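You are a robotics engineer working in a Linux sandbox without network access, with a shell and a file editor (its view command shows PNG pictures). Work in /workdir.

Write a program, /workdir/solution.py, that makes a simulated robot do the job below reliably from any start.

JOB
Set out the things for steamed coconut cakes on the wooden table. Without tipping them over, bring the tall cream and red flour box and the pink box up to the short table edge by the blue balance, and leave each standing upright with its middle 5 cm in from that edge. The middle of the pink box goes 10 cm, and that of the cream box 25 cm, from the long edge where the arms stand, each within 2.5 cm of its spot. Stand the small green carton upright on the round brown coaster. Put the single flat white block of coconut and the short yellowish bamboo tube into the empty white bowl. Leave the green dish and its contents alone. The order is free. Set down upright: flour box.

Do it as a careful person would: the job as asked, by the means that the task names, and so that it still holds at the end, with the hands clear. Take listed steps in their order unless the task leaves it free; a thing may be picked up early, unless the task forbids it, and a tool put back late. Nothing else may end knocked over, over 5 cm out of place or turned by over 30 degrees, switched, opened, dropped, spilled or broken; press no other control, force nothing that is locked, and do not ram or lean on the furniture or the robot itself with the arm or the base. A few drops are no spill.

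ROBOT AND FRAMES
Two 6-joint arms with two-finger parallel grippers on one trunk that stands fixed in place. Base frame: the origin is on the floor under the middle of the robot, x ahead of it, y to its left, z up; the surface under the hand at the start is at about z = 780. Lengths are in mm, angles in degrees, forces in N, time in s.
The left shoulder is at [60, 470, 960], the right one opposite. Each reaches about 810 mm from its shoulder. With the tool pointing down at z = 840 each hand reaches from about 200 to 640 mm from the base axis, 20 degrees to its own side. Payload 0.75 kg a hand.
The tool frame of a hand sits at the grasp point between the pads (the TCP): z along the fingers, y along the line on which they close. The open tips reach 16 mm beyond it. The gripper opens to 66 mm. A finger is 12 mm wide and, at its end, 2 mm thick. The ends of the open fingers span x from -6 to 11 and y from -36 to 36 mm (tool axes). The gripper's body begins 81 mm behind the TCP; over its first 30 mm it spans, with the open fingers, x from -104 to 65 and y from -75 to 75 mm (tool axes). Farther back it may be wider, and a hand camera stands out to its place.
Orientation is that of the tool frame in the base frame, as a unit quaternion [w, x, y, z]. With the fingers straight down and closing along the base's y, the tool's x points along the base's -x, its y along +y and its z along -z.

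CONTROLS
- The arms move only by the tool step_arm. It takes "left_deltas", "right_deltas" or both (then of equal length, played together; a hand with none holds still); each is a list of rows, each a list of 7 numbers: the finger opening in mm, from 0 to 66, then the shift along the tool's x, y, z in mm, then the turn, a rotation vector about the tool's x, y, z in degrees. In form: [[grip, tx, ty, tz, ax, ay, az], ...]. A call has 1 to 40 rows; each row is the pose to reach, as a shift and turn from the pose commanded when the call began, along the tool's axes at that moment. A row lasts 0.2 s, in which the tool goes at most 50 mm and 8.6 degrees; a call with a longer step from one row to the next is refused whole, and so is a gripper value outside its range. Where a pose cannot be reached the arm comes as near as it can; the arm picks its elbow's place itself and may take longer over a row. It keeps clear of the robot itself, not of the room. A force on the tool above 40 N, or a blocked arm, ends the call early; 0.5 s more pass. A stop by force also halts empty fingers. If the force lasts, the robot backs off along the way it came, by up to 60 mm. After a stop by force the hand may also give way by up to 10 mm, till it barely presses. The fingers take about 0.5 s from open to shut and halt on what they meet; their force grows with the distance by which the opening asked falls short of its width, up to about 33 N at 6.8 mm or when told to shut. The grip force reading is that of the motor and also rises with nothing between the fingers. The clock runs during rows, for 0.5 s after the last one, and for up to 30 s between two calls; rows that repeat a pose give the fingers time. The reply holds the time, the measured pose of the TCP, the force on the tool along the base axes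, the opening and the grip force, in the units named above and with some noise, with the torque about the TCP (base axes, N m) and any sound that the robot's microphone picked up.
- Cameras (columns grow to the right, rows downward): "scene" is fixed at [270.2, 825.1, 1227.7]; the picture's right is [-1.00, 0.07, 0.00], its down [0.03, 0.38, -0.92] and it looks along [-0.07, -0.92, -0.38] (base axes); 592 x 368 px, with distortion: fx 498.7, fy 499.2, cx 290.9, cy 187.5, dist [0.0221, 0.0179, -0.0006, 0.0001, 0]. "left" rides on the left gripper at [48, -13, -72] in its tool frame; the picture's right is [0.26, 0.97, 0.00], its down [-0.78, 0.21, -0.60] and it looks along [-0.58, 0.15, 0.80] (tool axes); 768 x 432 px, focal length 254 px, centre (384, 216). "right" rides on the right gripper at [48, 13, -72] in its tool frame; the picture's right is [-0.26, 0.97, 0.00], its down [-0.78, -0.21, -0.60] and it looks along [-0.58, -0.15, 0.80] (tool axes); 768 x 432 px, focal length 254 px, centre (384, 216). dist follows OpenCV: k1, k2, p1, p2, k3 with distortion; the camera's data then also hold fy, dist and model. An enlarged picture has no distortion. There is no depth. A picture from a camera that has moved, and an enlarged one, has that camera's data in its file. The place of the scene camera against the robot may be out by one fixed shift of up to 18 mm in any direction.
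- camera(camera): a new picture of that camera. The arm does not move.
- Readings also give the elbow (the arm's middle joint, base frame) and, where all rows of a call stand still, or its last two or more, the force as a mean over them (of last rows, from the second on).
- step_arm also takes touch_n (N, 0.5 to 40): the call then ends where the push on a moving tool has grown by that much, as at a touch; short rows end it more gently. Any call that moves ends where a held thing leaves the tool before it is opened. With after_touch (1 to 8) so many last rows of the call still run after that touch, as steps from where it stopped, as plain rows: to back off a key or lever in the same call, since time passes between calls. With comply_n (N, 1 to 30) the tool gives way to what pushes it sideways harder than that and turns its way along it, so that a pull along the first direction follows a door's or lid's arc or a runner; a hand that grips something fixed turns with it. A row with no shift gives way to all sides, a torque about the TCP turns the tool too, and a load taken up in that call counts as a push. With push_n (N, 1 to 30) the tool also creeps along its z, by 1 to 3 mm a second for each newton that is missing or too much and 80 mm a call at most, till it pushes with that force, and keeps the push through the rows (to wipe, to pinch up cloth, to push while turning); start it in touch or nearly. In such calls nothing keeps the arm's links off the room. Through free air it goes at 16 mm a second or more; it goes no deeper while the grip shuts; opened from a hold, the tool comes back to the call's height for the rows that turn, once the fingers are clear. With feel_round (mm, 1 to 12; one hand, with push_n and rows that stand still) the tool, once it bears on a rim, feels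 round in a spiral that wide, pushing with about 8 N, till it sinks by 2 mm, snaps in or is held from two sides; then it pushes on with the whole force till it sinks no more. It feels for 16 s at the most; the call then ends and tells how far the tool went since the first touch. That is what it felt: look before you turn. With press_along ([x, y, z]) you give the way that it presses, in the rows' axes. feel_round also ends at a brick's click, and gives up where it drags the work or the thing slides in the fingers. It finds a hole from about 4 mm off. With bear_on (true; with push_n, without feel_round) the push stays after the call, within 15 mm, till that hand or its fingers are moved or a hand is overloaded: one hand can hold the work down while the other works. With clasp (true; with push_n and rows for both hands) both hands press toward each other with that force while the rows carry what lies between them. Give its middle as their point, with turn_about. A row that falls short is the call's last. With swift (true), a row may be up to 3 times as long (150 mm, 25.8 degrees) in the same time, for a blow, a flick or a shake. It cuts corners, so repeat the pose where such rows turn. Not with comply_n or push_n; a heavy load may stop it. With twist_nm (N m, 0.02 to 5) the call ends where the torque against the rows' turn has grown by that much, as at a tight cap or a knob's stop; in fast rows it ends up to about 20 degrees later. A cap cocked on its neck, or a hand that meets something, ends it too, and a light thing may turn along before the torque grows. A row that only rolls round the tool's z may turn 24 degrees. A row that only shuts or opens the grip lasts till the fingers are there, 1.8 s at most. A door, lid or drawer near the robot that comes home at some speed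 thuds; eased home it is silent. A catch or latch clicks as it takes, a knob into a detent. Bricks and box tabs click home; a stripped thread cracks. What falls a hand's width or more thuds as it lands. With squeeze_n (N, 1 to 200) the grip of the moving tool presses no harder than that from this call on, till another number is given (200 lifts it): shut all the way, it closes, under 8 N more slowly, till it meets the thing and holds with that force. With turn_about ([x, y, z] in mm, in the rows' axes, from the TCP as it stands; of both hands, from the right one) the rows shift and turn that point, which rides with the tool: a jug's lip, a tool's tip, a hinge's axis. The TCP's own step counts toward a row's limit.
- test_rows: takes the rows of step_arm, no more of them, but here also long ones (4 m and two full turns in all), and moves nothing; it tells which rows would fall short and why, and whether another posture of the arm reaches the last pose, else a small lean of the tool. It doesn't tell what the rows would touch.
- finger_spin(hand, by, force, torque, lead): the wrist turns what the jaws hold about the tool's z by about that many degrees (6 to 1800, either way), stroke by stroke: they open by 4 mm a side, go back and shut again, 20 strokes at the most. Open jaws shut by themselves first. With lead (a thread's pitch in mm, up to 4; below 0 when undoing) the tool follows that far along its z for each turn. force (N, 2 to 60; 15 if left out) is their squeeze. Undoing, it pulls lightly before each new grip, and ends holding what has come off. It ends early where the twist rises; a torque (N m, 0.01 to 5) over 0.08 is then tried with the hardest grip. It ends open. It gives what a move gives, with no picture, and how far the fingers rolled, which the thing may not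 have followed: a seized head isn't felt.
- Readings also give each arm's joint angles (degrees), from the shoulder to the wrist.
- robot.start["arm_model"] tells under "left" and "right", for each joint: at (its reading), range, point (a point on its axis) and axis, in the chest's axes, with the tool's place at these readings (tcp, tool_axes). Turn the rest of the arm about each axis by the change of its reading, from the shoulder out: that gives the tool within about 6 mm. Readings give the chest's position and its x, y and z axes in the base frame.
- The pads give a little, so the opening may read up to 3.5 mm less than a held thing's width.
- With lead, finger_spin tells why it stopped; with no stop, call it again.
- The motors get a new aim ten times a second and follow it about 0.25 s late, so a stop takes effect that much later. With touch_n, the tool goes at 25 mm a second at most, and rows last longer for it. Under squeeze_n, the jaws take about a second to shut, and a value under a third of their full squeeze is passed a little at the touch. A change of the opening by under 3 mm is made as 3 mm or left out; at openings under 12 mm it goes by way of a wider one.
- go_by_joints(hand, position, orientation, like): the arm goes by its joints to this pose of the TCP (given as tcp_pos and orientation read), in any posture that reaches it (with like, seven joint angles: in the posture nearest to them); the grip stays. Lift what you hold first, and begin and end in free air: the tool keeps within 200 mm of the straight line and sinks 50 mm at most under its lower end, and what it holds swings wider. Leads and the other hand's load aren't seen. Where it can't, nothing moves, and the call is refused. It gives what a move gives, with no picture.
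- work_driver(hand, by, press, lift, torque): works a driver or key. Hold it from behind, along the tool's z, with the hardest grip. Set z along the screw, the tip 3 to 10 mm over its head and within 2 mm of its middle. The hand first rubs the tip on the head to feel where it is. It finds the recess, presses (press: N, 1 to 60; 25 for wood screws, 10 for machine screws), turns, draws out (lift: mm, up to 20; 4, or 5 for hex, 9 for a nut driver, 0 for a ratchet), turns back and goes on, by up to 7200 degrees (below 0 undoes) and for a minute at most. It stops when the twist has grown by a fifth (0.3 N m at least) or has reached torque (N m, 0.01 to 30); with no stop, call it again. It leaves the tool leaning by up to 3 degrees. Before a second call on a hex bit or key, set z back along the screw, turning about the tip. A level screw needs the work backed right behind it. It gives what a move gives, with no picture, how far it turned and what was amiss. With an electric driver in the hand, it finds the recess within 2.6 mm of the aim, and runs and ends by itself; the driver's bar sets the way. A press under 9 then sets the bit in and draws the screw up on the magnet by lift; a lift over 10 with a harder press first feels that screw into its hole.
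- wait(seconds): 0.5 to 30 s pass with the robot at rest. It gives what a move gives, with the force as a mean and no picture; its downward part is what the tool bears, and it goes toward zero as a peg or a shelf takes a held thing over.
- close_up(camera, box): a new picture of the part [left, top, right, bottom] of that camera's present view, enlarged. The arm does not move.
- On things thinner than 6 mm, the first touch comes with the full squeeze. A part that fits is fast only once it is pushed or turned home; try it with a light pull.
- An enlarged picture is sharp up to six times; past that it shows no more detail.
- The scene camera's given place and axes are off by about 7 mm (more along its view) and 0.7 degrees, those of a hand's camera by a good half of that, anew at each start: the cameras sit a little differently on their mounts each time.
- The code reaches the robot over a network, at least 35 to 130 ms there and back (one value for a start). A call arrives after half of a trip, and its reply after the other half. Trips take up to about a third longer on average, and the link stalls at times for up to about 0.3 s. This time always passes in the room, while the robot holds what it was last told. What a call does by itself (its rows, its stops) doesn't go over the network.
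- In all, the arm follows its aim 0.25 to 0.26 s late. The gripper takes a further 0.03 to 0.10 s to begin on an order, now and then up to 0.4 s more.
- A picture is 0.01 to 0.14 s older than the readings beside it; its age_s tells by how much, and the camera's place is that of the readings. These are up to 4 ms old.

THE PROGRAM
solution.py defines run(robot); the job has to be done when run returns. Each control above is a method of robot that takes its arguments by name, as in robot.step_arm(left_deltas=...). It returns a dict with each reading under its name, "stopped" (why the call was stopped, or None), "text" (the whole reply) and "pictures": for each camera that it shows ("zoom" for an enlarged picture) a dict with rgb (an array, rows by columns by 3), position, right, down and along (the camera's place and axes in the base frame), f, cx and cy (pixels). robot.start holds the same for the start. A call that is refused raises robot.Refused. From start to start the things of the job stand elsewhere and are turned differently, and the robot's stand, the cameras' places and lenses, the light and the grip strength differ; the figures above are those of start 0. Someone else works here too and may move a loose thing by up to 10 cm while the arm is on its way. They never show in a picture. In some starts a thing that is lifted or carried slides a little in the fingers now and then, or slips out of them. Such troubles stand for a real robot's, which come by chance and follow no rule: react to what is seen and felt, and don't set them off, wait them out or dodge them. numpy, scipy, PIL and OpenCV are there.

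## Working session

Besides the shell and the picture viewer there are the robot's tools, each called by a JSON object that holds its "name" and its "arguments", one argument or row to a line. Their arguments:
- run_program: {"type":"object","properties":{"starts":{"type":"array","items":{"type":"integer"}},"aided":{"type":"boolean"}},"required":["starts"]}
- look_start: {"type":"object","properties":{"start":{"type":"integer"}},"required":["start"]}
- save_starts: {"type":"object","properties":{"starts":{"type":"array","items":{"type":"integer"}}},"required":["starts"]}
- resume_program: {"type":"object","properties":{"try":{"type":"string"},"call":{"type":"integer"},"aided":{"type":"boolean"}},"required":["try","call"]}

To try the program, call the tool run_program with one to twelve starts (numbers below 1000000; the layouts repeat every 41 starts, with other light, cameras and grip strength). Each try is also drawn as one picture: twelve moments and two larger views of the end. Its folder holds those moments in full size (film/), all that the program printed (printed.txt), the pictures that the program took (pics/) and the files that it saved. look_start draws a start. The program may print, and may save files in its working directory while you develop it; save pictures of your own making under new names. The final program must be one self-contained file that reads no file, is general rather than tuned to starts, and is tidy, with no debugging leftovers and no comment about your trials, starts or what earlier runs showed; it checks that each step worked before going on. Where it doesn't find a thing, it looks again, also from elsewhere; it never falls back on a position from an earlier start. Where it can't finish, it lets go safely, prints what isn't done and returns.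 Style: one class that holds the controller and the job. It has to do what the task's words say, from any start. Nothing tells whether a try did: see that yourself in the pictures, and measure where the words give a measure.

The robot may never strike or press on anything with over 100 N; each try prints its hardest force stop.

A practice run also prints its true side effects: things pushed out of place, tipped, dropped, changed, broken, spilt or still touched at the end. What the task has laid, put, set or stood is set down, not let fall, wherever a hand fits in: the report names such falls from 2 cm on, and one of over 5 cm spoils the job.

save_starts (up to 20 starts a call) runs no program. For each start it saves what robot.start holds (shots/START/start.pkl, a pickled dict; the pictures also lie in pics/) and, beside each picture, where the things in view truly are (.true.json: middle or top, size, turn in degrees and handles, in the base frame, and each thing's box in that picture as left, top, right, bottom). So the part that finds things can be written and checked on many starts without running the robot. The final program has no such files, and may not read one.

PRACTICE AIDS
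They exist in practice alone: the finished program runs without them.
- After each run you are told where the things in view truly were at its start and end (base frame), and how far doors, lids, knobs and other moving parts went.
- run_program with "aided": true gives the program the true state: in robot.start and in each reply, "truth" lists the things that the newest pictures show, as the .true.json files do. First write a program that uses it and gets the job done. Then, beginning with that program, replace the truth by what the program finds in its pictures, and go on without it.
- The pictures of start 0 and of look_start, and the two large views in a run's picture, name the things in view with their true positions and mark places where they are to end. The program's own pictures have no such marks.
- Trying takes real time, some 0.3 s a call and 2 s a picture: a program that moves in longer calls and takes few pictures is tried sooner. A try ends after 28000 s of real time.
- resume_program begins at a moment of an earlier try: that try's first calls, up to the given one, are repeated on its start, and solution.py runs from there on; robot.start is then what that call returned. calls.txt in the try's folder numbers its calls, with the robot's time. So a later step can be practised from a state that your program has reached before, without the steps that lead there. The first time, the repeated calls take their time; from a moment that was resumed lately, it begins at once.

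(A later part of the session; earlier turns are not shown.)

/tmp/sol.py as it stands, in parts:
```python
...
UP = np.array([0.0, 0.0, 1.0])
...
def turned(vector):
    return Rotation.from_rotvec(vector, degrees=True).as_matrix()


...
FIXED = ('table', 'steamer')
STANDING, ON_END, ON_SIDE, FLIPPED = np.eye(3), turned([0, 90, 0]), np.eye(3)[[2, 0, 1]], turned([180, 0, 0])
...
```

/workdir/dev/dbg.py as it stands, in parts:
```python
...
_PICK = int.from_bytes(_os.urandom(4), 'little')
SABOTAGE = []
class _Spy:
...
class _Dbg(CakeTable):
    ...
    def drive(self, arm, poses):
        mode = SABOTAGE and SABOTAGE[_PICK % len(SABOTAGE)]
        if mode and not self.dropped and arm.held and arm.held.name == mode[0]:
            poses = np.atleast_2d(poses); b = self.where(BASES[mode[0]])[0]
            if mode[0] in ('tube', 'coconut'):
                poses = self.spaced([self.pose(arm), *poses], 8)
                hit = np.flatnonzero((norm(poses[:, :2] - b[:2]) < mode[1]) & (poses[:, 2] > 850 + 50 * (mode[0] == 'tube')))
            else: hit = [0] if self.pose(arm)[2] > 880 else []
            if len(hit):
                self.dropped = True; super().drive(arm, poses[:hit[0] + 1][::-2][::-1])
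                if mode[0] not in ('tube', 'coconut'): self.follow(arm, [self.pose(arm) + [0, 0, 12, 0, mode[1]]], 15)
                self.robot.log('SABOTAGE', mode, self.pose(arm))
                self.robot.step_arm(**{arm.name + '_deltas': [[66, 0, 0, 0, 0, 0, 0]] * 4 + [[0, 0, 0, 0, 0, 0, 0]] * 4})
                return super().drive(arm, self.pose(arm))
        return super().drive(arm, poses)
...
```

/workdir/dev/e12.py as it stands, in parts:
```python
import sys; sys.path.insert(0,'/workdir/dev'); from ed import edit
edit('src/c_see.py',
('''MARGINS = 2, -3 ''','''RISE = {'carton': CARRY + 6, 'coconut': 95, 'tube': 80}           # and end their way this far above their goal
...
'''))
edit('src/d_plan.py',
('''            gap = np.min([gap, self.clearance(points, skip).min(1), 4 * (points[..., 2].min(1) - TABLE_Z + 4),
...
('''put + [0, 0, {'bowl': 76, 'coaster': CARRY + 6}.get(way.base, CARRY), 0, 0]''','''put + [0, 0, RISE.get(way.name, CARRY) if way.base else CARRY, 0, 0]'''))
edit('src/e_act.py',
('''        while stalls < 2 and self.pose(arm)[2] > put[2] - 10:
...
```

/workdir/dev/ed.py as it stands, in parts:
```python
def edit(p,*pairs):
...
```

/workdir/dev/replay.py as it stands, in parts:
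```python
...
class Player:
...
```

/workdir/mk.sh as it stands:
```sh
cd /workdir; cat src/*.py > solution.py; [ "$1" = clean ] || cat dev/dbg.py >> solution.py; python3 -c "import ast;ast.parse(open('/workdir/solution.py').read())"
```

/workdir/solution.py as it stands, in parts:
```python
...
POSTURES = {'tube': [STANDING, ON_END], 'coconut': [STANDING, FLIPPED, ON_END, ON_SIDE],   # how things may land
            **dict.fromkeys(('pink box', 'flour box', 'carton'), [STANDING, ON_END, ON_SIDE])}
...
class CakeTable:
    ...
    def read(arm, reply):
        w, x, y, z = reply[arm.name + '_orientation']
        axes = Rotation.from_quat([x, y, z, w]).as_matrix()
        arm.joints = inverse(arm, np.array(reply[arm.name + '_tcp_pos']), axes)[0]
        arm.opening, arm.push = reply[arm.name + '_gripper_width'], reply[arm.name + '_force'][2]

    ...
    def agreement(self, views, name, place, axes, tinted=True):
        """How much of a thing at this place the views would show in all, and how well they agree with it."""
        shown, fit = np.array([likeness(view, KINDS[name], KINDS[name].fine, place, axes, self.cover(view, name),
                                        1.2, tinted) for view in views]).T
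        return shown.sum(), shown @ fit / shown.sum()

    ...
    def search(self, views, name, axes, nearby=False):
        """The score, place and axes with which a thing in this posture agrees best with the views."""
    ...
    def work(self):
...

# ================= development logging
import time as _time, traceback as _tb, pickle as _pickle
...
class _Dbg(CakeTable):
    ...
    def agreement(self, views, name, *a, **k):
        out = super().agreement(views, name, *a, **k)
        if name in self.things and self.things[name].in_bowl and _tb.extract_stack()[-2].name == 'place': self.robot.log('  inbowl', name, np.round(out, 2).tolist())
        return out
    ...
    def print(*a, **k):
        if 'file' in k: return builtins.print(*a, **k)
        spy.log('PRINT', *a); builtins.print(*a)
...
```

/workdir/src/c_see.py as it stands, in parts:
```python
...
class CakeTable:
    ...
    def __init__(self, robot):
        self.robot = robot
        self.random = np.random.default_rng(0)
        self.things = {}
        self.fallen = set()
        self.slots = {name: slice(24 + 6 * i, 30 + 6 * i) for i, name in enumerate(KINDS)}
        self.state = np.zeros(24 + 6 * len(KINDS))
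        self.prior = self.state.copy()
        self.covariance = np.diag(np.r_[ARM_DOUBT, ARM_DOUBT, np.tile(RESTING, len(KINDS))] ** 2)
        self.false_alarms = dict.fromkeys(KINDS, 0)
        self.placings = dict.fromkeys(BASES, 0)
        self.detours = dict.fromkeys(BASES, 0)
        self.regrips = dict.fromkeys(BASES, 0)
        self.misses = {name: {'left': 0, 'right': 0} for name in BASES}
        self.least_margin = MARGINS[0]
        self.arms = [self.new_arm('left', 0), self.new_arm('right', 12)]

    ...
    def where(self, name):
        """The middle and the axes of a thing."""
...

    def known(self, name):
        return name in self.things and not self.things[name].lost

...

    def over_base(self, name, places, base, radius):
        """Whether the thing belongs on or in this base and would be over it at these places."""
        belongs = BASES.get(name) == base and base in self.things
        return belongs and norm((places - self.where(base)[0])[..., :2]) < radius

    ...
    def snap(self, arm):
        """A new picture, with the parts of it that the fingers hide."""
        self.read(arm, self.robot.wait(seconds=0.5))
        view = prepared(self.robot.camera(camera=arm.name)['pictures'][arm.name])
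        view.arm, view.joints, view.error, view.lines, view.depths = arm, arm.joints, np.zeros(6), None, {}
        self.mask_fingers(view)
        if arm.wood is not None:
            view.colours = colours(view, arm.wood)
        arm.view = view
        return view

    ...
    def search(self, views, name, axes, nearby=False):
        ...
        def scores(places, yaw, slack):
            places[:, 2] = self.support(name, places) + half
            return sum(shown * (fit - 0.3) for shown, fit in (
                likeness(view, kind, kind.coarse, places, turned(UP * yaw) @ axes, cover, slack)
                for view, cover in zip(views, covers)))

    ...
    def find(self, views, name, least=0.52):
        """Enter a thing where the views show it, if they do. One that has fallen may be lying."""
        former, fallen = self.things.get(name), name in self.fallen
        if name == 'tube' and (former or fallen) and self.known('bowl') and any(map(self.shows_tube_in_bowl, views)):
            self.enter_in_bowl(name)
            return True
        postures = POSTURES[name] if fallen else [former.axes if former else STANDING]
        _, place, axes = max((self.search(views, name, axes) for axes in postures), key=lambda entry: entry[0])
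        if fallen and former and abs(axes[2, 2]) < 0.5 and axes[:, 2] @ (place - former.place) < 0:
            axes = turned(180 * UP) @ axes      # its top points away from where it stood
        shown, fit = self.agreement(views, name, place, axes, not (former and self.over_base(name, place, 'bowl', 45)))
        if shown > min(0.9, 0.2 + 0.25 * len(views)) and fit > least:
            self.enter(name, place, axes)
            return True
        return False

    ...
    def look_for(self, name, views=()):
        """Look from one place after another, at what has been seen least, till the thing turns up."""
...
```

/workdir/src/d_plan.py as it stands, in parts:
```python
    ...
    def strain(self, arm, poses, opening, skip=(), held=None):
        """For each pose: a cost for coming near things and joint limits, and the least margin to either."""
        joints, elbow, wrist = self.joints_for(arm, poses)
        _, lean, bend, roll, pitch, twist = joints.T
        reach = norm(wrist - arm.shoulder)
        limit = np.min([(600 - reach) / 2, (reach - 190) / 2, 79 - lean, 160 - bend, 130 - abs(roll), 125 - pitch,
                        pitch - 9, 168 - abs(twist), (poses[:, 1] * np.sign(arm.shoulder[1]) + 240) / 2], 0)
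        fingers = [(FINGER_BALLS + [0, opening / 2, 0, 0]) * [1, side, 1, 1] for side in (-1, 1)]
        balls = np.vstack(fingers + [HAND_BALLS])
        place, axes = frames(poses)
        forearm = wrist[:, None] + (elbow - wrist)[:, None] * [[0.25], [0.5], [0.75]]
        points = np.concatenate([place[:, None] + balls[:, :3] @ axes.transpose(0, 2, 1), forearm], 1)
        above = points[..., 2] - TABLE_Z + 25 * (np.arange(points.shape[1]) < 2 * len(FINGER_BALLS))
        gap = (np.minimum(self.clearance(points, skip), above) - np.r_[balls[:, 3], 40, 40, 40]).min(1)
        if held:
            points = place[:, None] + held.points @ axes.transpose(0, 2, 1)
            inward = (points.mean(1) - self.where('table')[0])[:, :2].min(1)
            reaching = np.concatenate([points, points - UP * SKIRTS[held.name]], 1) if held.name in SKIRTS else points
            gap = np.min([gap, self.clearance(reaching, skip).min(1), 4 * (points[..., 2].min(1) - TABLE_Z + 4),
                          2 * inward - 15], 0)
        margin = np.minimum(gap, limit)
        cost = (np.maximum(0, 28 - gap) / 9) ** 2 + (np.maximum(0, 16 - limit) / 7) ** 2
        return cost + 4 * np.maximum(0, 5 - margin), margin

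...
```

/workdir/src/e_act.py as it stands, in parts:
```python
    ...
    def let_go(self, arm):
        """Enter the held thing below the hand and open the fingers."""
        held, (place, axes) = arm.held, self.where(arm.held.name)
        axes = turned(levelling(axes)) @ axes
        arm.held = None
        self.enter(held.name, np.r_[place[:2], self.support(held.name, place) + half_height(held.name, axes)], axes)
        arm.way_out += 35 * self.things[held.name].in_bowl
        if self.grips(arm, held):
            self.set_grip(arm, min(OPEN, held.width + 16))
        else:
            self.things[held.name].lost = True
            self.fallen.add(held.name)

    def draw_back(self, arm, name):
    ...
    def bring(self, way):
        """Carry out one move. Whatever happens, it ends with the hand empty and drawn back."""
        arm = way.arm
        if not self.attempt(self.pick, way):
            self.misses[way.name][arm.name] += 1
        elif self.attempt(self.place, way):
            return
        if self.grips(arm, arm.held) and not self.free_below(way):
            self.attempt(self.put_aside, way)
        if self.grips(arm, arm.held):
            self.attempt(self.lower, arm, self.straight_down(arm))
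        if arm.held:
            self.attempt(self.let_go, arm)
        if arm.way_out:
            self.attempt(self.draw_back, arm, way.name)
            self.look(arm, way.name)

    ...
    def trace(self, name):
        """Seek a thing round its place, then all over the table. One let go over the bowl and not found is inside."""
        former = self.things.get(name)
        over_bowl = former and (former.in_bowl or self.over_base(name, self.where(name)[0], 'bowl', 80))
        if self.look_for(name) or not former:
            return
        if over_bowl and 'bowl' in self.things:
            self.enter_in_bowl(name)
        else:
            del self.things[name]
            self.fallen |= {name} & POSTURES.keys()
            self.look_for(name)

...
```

View /workdir/view/a.png

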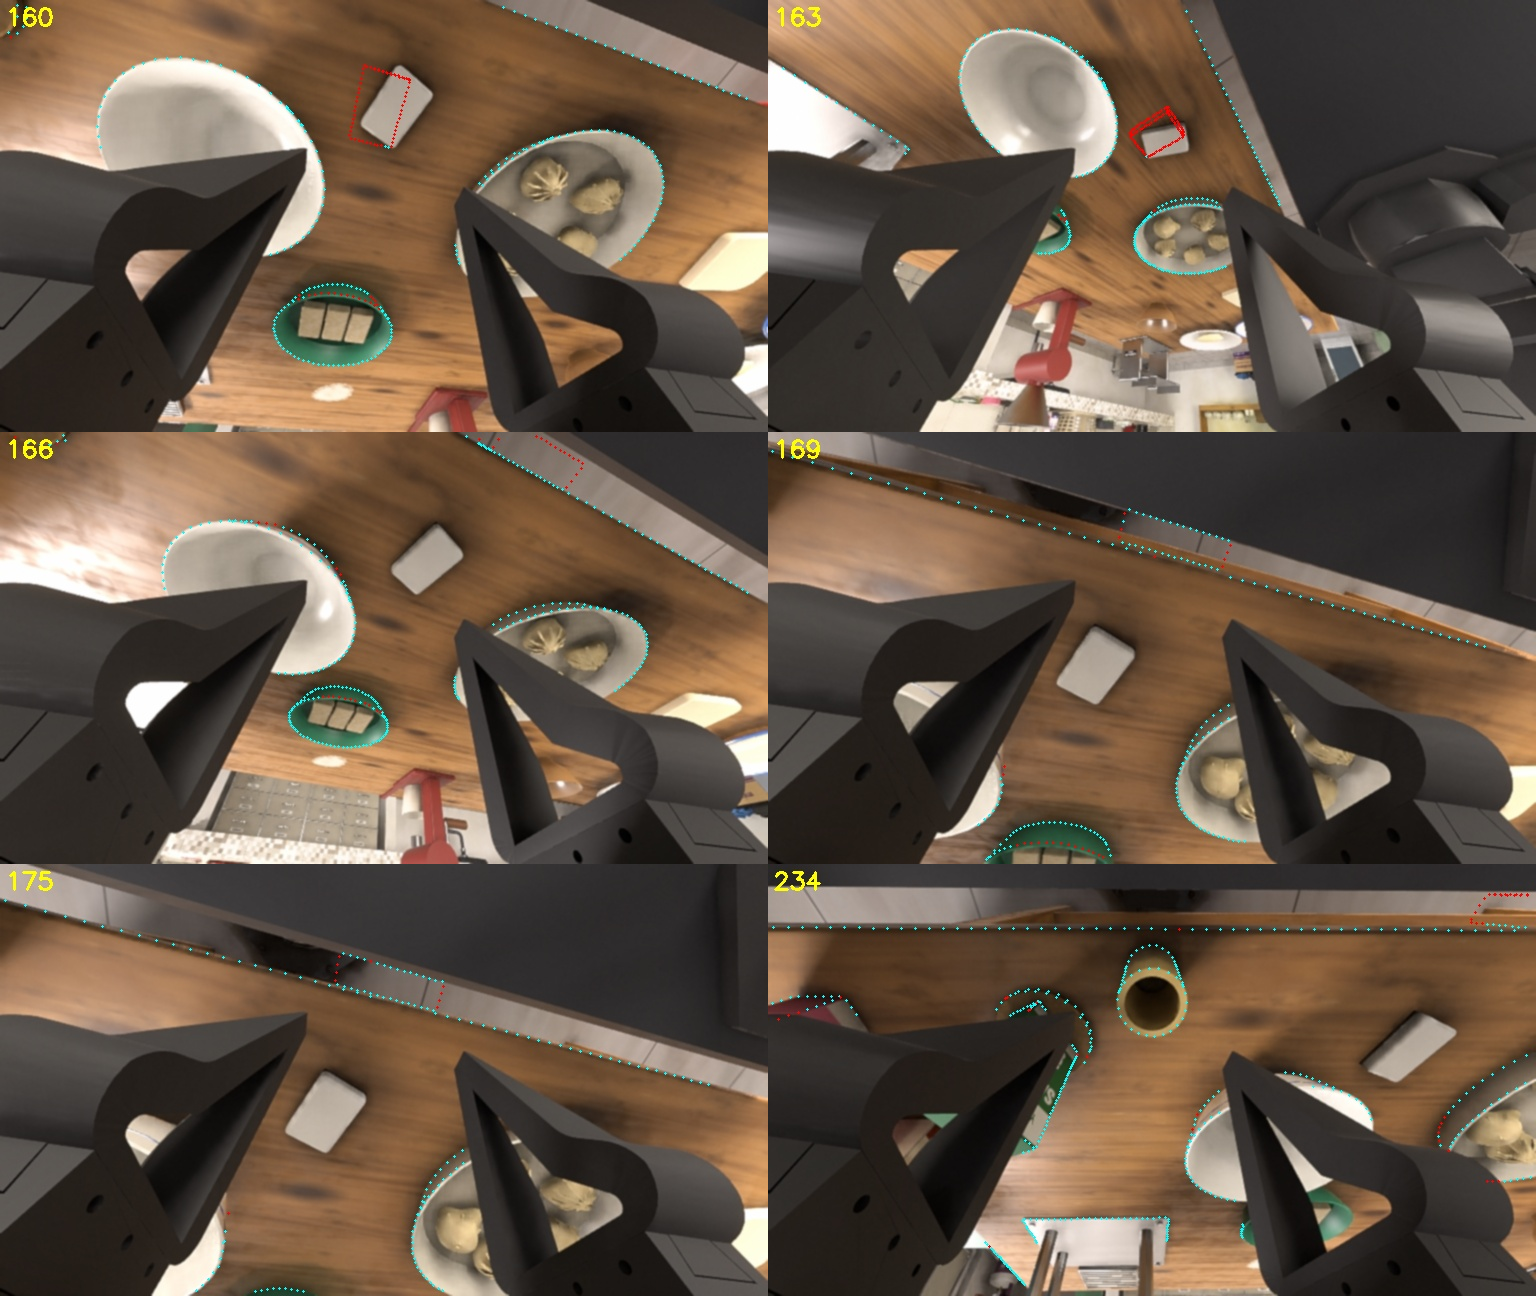

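```bash
cd /workdir && ls dev; grep -l -i replay dev/*.py; sed -n 1,60p dev/replay.py 2>/dev/null; ls runs/026_start287/pics | head -8; ls runs/026_start287/pics | wc -l
```

```text
calib.py
calib0.py
dbg.py
e11.py
e12.py
ed.py
errmodel.py
ev.sh
fin.py
grid.py
h.py
holdfits.py
jerr.py
kin.py
lag.py
mont.py
mount.py
ov.py
plotpx.py
pnp0.py
probe7.py
px.pkl
rect.py
replay.py
src016
starts.pkl
stats.py
t_hold.py
t_map.py
t_mount.py
t_mount2.py
t_mount3.py
t_mount4.py
t_plan.py
t_rand.py
t_survey.py
t_track.py
t_yellow.py
tape.py
top.py
tri.py
vis0.py
dev/lag.py
dev/replay.py
dev/t_track.py
dev/t_yellow.py
dev/tape.py
"""replay a run with the source it was made with; dumps in-hand cases and other views"""
import sys; sys.path.insert(0,'dev')
from h import *
import copy
class Player:
    class Refused(Exception): pass
    def __init__(s,run):
        s.run=run; s.start=pickle.load(open(run+'/start.pkl','rb')); s.tape=pickle.load(open(run+'/tape.pkl','rb')); s.n=0; s.off=0; s.pics=[f for f in sorted(glob.glob(run+'/pics/*.png')) if '/000_' not in f]
    def __getattr__(s,k):
        def call(**kw):
            a,b,o=s.tape[s.n]; s.n+=1; assert a==k,(s.n,a,k)
            for key in kw:
                if key.endswith('deltas'):
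                    assert len(kw[key])==len(b[key]),s.n; s.off=max(s.off,abs(np.array(kw[key])-b[key]).max())
            if k=='camera':
                s.pic=s.pics.pop(0); c=kw['camera']; o=dict(o); o['pictures']={c:dict(o['pictures'][c],rgb=cv2.imread(s.pic)[...,::-1].copy())}
            return o
        return call
def one(run):
    S=load(sorted(glob.glob(SRC+'/*.py'))); S.print=lambda *a:None; cases=[]
    class C(S.CakeTable):
        def recheck_hold(self,view):
            h=view.arm.held; ax=self.aim(view)
            cases.append(dict(pic=self.robot.pic,run=run,n=self.robot.n,side=view.arm.name,eye=view.eye.copy(),axes=view.axes.copy(),tool=view.tool.copy(),tool_axes=ax,own=view.own,name=h.name,place=h.place.copy(),haxes=h.axes.copy(),opening=view.arm.opening,pick=self.npick))
            super().recheck_hold(view)
        def pick(self,way): self.npick=self.robot.n; super().pick(way)
    p=Player(run)
    try: C(p).work()
    except AssertionError as e: print(run,'diverged',e)
    print(run,p.n,len(p.tape),p.off,len(cases),flush=True); pickle.dump(cases,open(run+'/holds.pkl','wb'))
if __name__=='__main__':
    SRC=sys.argv[1]
    from multiprocessing import Pool
    Pool(2).map(one,sys.argv[2:],1)
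000_left.json
000_left.png
000_right.json
000_right.png
000_scene.json
000_scene.png
006_left.json
006_left.png
132
```

```bash
cd /workdir && cat dev/h.py; grep -l "coconut has slipped out" runs/*/log.txt | tr '\n' ' '; echo; grep -l "tube has slipped out" runs/*/log.txt | tr '\n' ' '; echo; grep -h SABOTAGE runs/*/log.txt | cut -c1-120; nproc
```

```text
import sys,pickle,glob,time,os
os.environ['OMP_NUM_THREADS']='1'; os.environ['OPENBLAS_NUM_THREADS']='1'
import numpy as np, cv2
cv2.setNumThreads(1)
np.set_printoptions(precision=1,suppress=True,linewidth=200)
LAY,_=pickle.load(open('/workdir/dev/starts.pkl','rb'))
TN={'flour box':'rice flour box','pink box':'jelly powder box','carton':'coconut milk carton','bowl':'egg bowl','dish':'tempeh dish','tray':'dumpling tray','tube':'bamboo tube','coconut':'coconut piece','coaster':'coaster'}
def truth(s):
    T=LAY[s%41]; b=T['balance weight plate']['centre']; x0,y0=b[0]-310,b[1]+150
    o={k:(np.array(T[v]['centre'],float),T[v]['yaw']) for k,v in TN.items() if v in T}
    o['table']=(np.array([x0,y0,780.]),0); o['steamer']=(np.array([x0+530,y0+230,780.]),0); return o
def load(parts):
    import types; m=types.ModuleType('sol'); exec(compile(''.join(open(f).read() for f in parts),'/tmp/sol.py','exec'),m.__dict__); open('/tmp/sol.py','w').write(''.join(open(f).read() for f in parts)); return m
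def overlay(S,c,v,names=None):
    im=(cv2.cvtColor(v.lab,cv2.COLOR_Lab2BGR)*255).astype(np.uint8)
    own=cv2.resize((v.own<S.FAR).astype(np.uint8),None,fx=4,fy=4,interpolation=0)>0; im[own]=im[own]//2+np.uint8([60,0,0])
    for n in names or c.things:
        l=S.outline(v,S.KINDS[n].fine,*c.where(n),c.cover(v,n)); h=S.edge_hits(v,l,1.2+.8*l.scale)
        for u,w,k in zip(l.spots,l.weight,h):
            if w>0: cv2.circle(im,tuple(np.rint(u).astype(int).tolist()),1,(255,255,0) if k>.5 else (0,0,255),-1)
    return im
runs/014_start19/log.txt runs/014_start20/log.txt runs/015_start30/log.txt runs/016_start161/log.txt runs/017_start2/log.txt runs/017_start24/log.txt runs/017_start7/log.txt runs/018_start12/log.txt runs/018_start14/log.txt runs/018_start22/log.txt runs/018_start24/log.txt runs/018_start28/log.txt runs/018_start3/log.txt runs/018_start30/log.txt runs/018_start7/log.txt runs/021_start229/log.txt runs/021_start234/log.txt runs/026_start287/log.txt 
runs/016_start161/log.txt runs/016_start163/log.txt runs/017_start10/log.txt runs/017_start11/log.txt runs/017_start13/log.txt runs/017_start16/log.txt runs/017_start19/log.txt runs/017_start6/log.txt runs/017_start9/log.txt runs/021_start236/log.txt runs/022_start243/log.txt runs/022_start250/log.txt runs/023_start259/log.txt runs/024_start273/log.txt 
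[213 250] SABOTAGE ('tube', 105) [289.8  81.6 943.5 -38.7  15.4]
[192 234] SABOTAGE ('tube', 135) [404.3 -17.2 948.  -15.7  23.4]
[191 232] SABOTAGE ('tube', 105) [381.   74.6 945.4 -40.9  15.8]
[212 260] SABOTAGE ('tube', 105) [340.1 -19.6 942.5 -48.9  15.2]
[202 244] SABOTAGE ('tube', 105) [294.2 135.6 937.7 -28.4  10.1]
[157 189] SABOTAGE ('coconut', 50) [428.2 -22.9 900.5  45.4  14.9]
[157 180] SABOTAGE ('coconut', 100) [353.4  91.4 902.  -99.6  10.2]
[198 238] SABOTAGE ('tube', 80) [358.4  62.3 942.3 -11.1  10.2]
[158 193] SABOTAGE ('coconut', 100) [379.7 183.4 897.7 -78.7   4.7]
[182 235] SABOTAGE ('tube', 105) [342.2 -31.5 937.1  26.4  14.9]
[161 196] SABOTAGE ('coconut', 125) [363.   94.6 889.2  13.3  15.5]
[157 189] SABOTAGE ('coconut', 100) [475.4 109.7 896.4 -77.5  15.3]
[175 214] SABOTAGE ('coconut', 66) [439.6 165.6 901.4 -90.6   0.3]
[166 189] SABOTAGE ('coconut', 78) [375.4  88.6 895.5 -89.3  10.1]
[161 190] SABOTAGE ('coconut', 100) [367.8 265.7 909.9 -80.   10.1]
[162 193] SABOTAGE ('coconut', 78) [ 411.   128.3  901.9 -107.4    5.2]
[161 188] SABOTAGE ('coconut', 125) [354.1 150.8 891.1 -24.8  10. ]
[157 193] SABOTAGE ('coconut', 100) [370.7 182.3 902.4 -80.7   5.2]
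2
```

```bash
cd /workdir && cat > dev/t_fall.py <<'EOF'
"""replay a run with its own source; at each search for a fallen thing print the scores of all postures"""
import sys; sys.path.insert(0,'dev')
from h import *
from replay import Player
import types
def one(run):
    src=open(run+'/solution.py').read().split('# ================= development')[0]
    S=types.ModuleType('S'); exec(src,S.__dict__); S.print=lambda *a:None; out=[run]
    class C(S.CakeTable):
        seen=[]
        def snap(self,arm):
            v=super().snap(arm); v.n=self.robot.n; self.seen=self.seen+[v]; return v
        def find(self,views,name,*a):
            if name in self.fallen:
                import copy
                for vs in [[v] for v in self.seen[-2:]]+[self.seen[-2:]]:
                    vs=[copy.copy(v) for v in vs]
                    for v in vs: v.depths=dict(v.depths)
                    line=f'{name} {[v.n for v in vs]}'
                    for k,ax in enumerate(S.POSTURES[name]):
                        sc,p,a_=self.search(vs,name,ax); sh,fit=self.agreement(vs,name,p,a_)
                        line+=f' | {k}: {sc:.2f} {p[:2].round()} {sh:.2f}/{fit:.2f}'
                    out.append(line)
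            return super().find(views,name,*a)
    p=Player(run)
    try: C(p).work()
    except AssertionError as e: out.append(f'diverged {e}')
    print('\n'.join(out),flush=True)
if __name__=='__main__':
    from multiprocessing import Pool
    Pool(2).map(one,sys.argv[1:],1)
EOF
time python3 dev/t_fall.py runs/026_start287
```

```text
runs/026_start287
coconut [160] | 0: 0.67 [291. 210.] 1.00/0.92 | 1: 0.07 [345. 334.] 0.15/0.56 | 2: 0.09 [288. 198.] 1.00/0.40 | 3: 0.18 [284. 200.] 1.00/0.46
coconut [163] | 0: 0.49 [293. 211.] 1.00/0.74 | 1: 0.13 [350. 332.] 0.34/0.47 | 2: 0.19 [185. 190.] 1.00/0.49 | 3: 0.51 [290. 207.] 1.00/0.75
coconut [160, 163] | 0: 1.09 [292. 210.] 2.00/0.82 | 1: 0.10 [369. 332.] 0.28/0.36 | 2: 0.12 [279. 203.] 2.00/0.37 | 3: 0.25 [288. 201.] 2.00/0.43
real	1m15.277s
user	1m10.770s
sys	0m1.444s
```

```bash
cd /workdir && python3 - <<'EOF'
import sys; sys.path.insert(0,'/workdir/dev'); from ed import edit
edit('src/c_see.py',
("""        self.fallen = set()
""","""        self.fallen = set()
        self.view = None
"""),
("""    def known(self, name):
""","""    def doubt(self, name):
        \"\"\"Have a thing sought afresh, in any posture.\"\"\"
        self.things[name].lost = True
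        self.fallen.add(name)

    def known(self, name):
"""),
("""    def over_base(self, name, places, base, radius):
""","""    def inward(self, places):
        \"\"\"How far places lie in from the two edges at the table's corner.\"\"\"
        return (places - self.where('table')[0])[..., :2].min(-1)

    def over_base(self, name, places, base, radius):
"""),
("""        arm.view = view
""","""        self.view = arm.view = view
"""),
("""            return sum(shown * (fit - 0.3) for shown, fit in (
""","""            possible = name in FIXED or 'table' not in self.things or self.inward(places) > 0
            return possible * sum(shown * (fit - 0.3) for shown, fit in (
"""),
("""        former, fallen = self.things.get(name), name in self.fallen
        if name == 'tube' and (former or fallen)""","""        former = self.things.get(name)
        fallen = name in self.fallen or former and former.axes[2, 2] < 0.9
        if name == 'tube' and (former or fallen)"""),
("""        postures = POSTURES[name] if fallen else [former.axes if former else STANDING]
""","""        postures = POSTURES[name] if fallen else [former.axes if former else STANDING]
"""),
("""        if fallen and former and abs(axes[2, 2]) < 0.5 and axes[:, 2] @ (place - former.place) < 0:
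            axes = turned(180 * UP) @ axes      # its top points away from where it stood
""","""        if former and abs(axes[2, 2]) < 0.5 and axes[:, 2] @ (place - former.place + 200 * former.axes[:, 2]) < 0:
            axes = turned(180 * UP) @ axes      # its top points as before, or away from where it stood
"""))
edit('src/d_plan.py',
("""            inward = (points.mean(1) - self.where('table')[0])[:, :2].min(1)
""",""),
("""2 * inward - 15], 0)""","""2 * self.inward(points.mean(1)) - 15], 0)"""))
edit('src/e_act.py',
("""            self.things[held.name].lost = True
            self.fallen.add(held.name)
""","""            self.doubt(held.name)
"""),
("""            self.misses[way.name][arm.name] += 1
""","""            self.misses[way.name][arm.name] += 1
            if sum(self.misses[way.name].values()) > 1:
                self.doubt(way.name)
"""),
("""        if self.look_for(name) or not former:
""","""        if self.look_for(name, [self.view] if name in self.fallen else []) or not former:
"""))
EOF
awk 'length>120' src/*.py; grep -h -E "(box|carton) has slipped out" runs/*/log.txt runs/025*/printed.txt | wc -l; grep -l -E "(box|carton) has slipped out" runs/*/log.txt; grep -h -E "(box|carton) has slid" runs/*/log.txt | wc -l; ls runs | cut -c1-3 | uniq -c | tr '\n' ' '
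```

```text
0
9
      1 004       1 005       3 006      12 007       3 008       6 009       1 010       1 011       1 012      10 013      10 014      12 015      12 016      10 017       8 018      12 019      12 020      12 021      12 022      12 023      12 024      12 025      12 026 
```

```bash
cd /workdir && sh mk.sh && python3 -c "
import importlib.util as u; s=u.spec_from_file_location('s','solution.py'); m=u.module_from_spec(s); s.loader.exec_module(m); print('ok')"
```

```text
ok
```

{"name": "run_program", "arguments": {
  "starts": [287]
}}

```text
start 287: the program ran to its end; ended at 247 s after 215 calls; force stops 0; side effects: none; picture: runs/027_start287/film.png
truly, at the start (base frame, mm): jelly powder box middle [407.0, -155.0, 845.0], turned 0.0 degrees; wooden table top [625.0, 400.0, 780.0], turned 0.0 degrees; rice flour box middle [555.0, -237.0, 870.0], turned 0.0 degrees; coconut milk carton middle [408.0, -66.0, 835.0], turned 10.0 degrees; coaster middle [284.0, -122.0, 783.0], turned -76.0 degrees; coconut piece middle [245.0, 268.0, 788.0], turned -164.0 degrees; egg bowl middle [369.0, 85.0, 816.0], turned 78.0 degrees; bamboo tube middle [230.0, -26.0, 815.0], turned 12.0 degrees; balance weight plate middle [510.0, -500.0, 861.0], turned to 0.0 degrees (shut 0.0, open 12.0); dumpling middle [390.0, 356.0, 799.0], turned 0.0 degrees; tempeh slice middle [610.0, 170.0, 791.0], turned 0.0 degrees; dumpling middle [323.0, 382.0, 801.0], turned -13.0 degrees; tempeh slice middle [610.0, 206.0, 791.0], turned 0.0 degrees; tempeh dish middle [610.0, 206.0, 795.0], turned 0.0 degrees; balance beam middle [620.0, -500.0, 832.0], turned to -0.0 degrees (shut 0.0, open 7.0)
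truly, at the end (base frame, mm): jelly powder box middle [301.0, -299.0, 845.0], turned 0.0 degrees; wooden table top [625.0, 400.0, 780.0], turned 0.0 degrees; rice flour box middle [451.0, -300.0, 870.0], turned 0.0 degrees; coconut milk carton middle [285.0, -121.0, 841.0], turned 25.0 degrees; coaster middle [284.0, -122.0, 783.0], turned -76.0 degrees; coconut piece middle [370.0, 84.0, 803.0], turned 166.0 degrees; egg bowl middle [369.0, 85.0, 816.0], turned 78.0 degrees; bamboo tube middle [369.0, 84.0, 846.0], turned 11.0 degrees; dumpling middle [323.0, 382.0, 801.0], turned -13.0 degrees; dumpling middle [324.0, 450.0, 801.0], turned 85.0 degrees; dumpling middle [390.0, 356.0, 799.0], turned 0.0 degrees; dumpling tray middle [370.0, 416.0, 796.0], turned 0.0 degrees; dumpling middle [387.0, 466.0, 799.0], turned -28.0 degrees; dumpling middle [428.0, 416.0, 801.0], turned -22.0 degrees; balance weight plate middle [510.0, -500.0, 861.0], turned to 0.0 degrees (shut 0.0, open 12.0)
truly, parts that move: balance weight plate turns from 0 (shut) to 12 (open) degrees: 0 at the start, 0 to 0 on the way, 0 at the end; balance beam turns from 0 (shut) to 7 (open) degrees: -0 at the start, -0 to -0 on the way, -0 at the end; balance goods pan turns from 0 (shut) to 12 (open) degrees: 0 at the start, 0 to 0 on the way, 0 at the end
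All is set out.
```

```bash
cd /workdir && python3 - <<'EOF'
import sys; sys.path.insert(0,'/workdir/dev'); from ed import edit
edit('dev/dbg.py',("SABOTAGE = []","SABOTAGE = [('coconut',170),('coconut',145),('coconut',130),('coconut',115),('coconut',100)]"),
("(poses[:, 2] > 850 + 50 * (mode[0] == 'tube'))","(poses[:, 2] > 835 + 50 * (mode[0] == 'tube'))"))
EOF
sh mk.sh; grep -n "^SABOTAGE" solution.py
```

```text
1443:SABOTAGE = [('coconut',170),('coconut',145),('coconut',130),('coconut',115),('coconut',100)]
```

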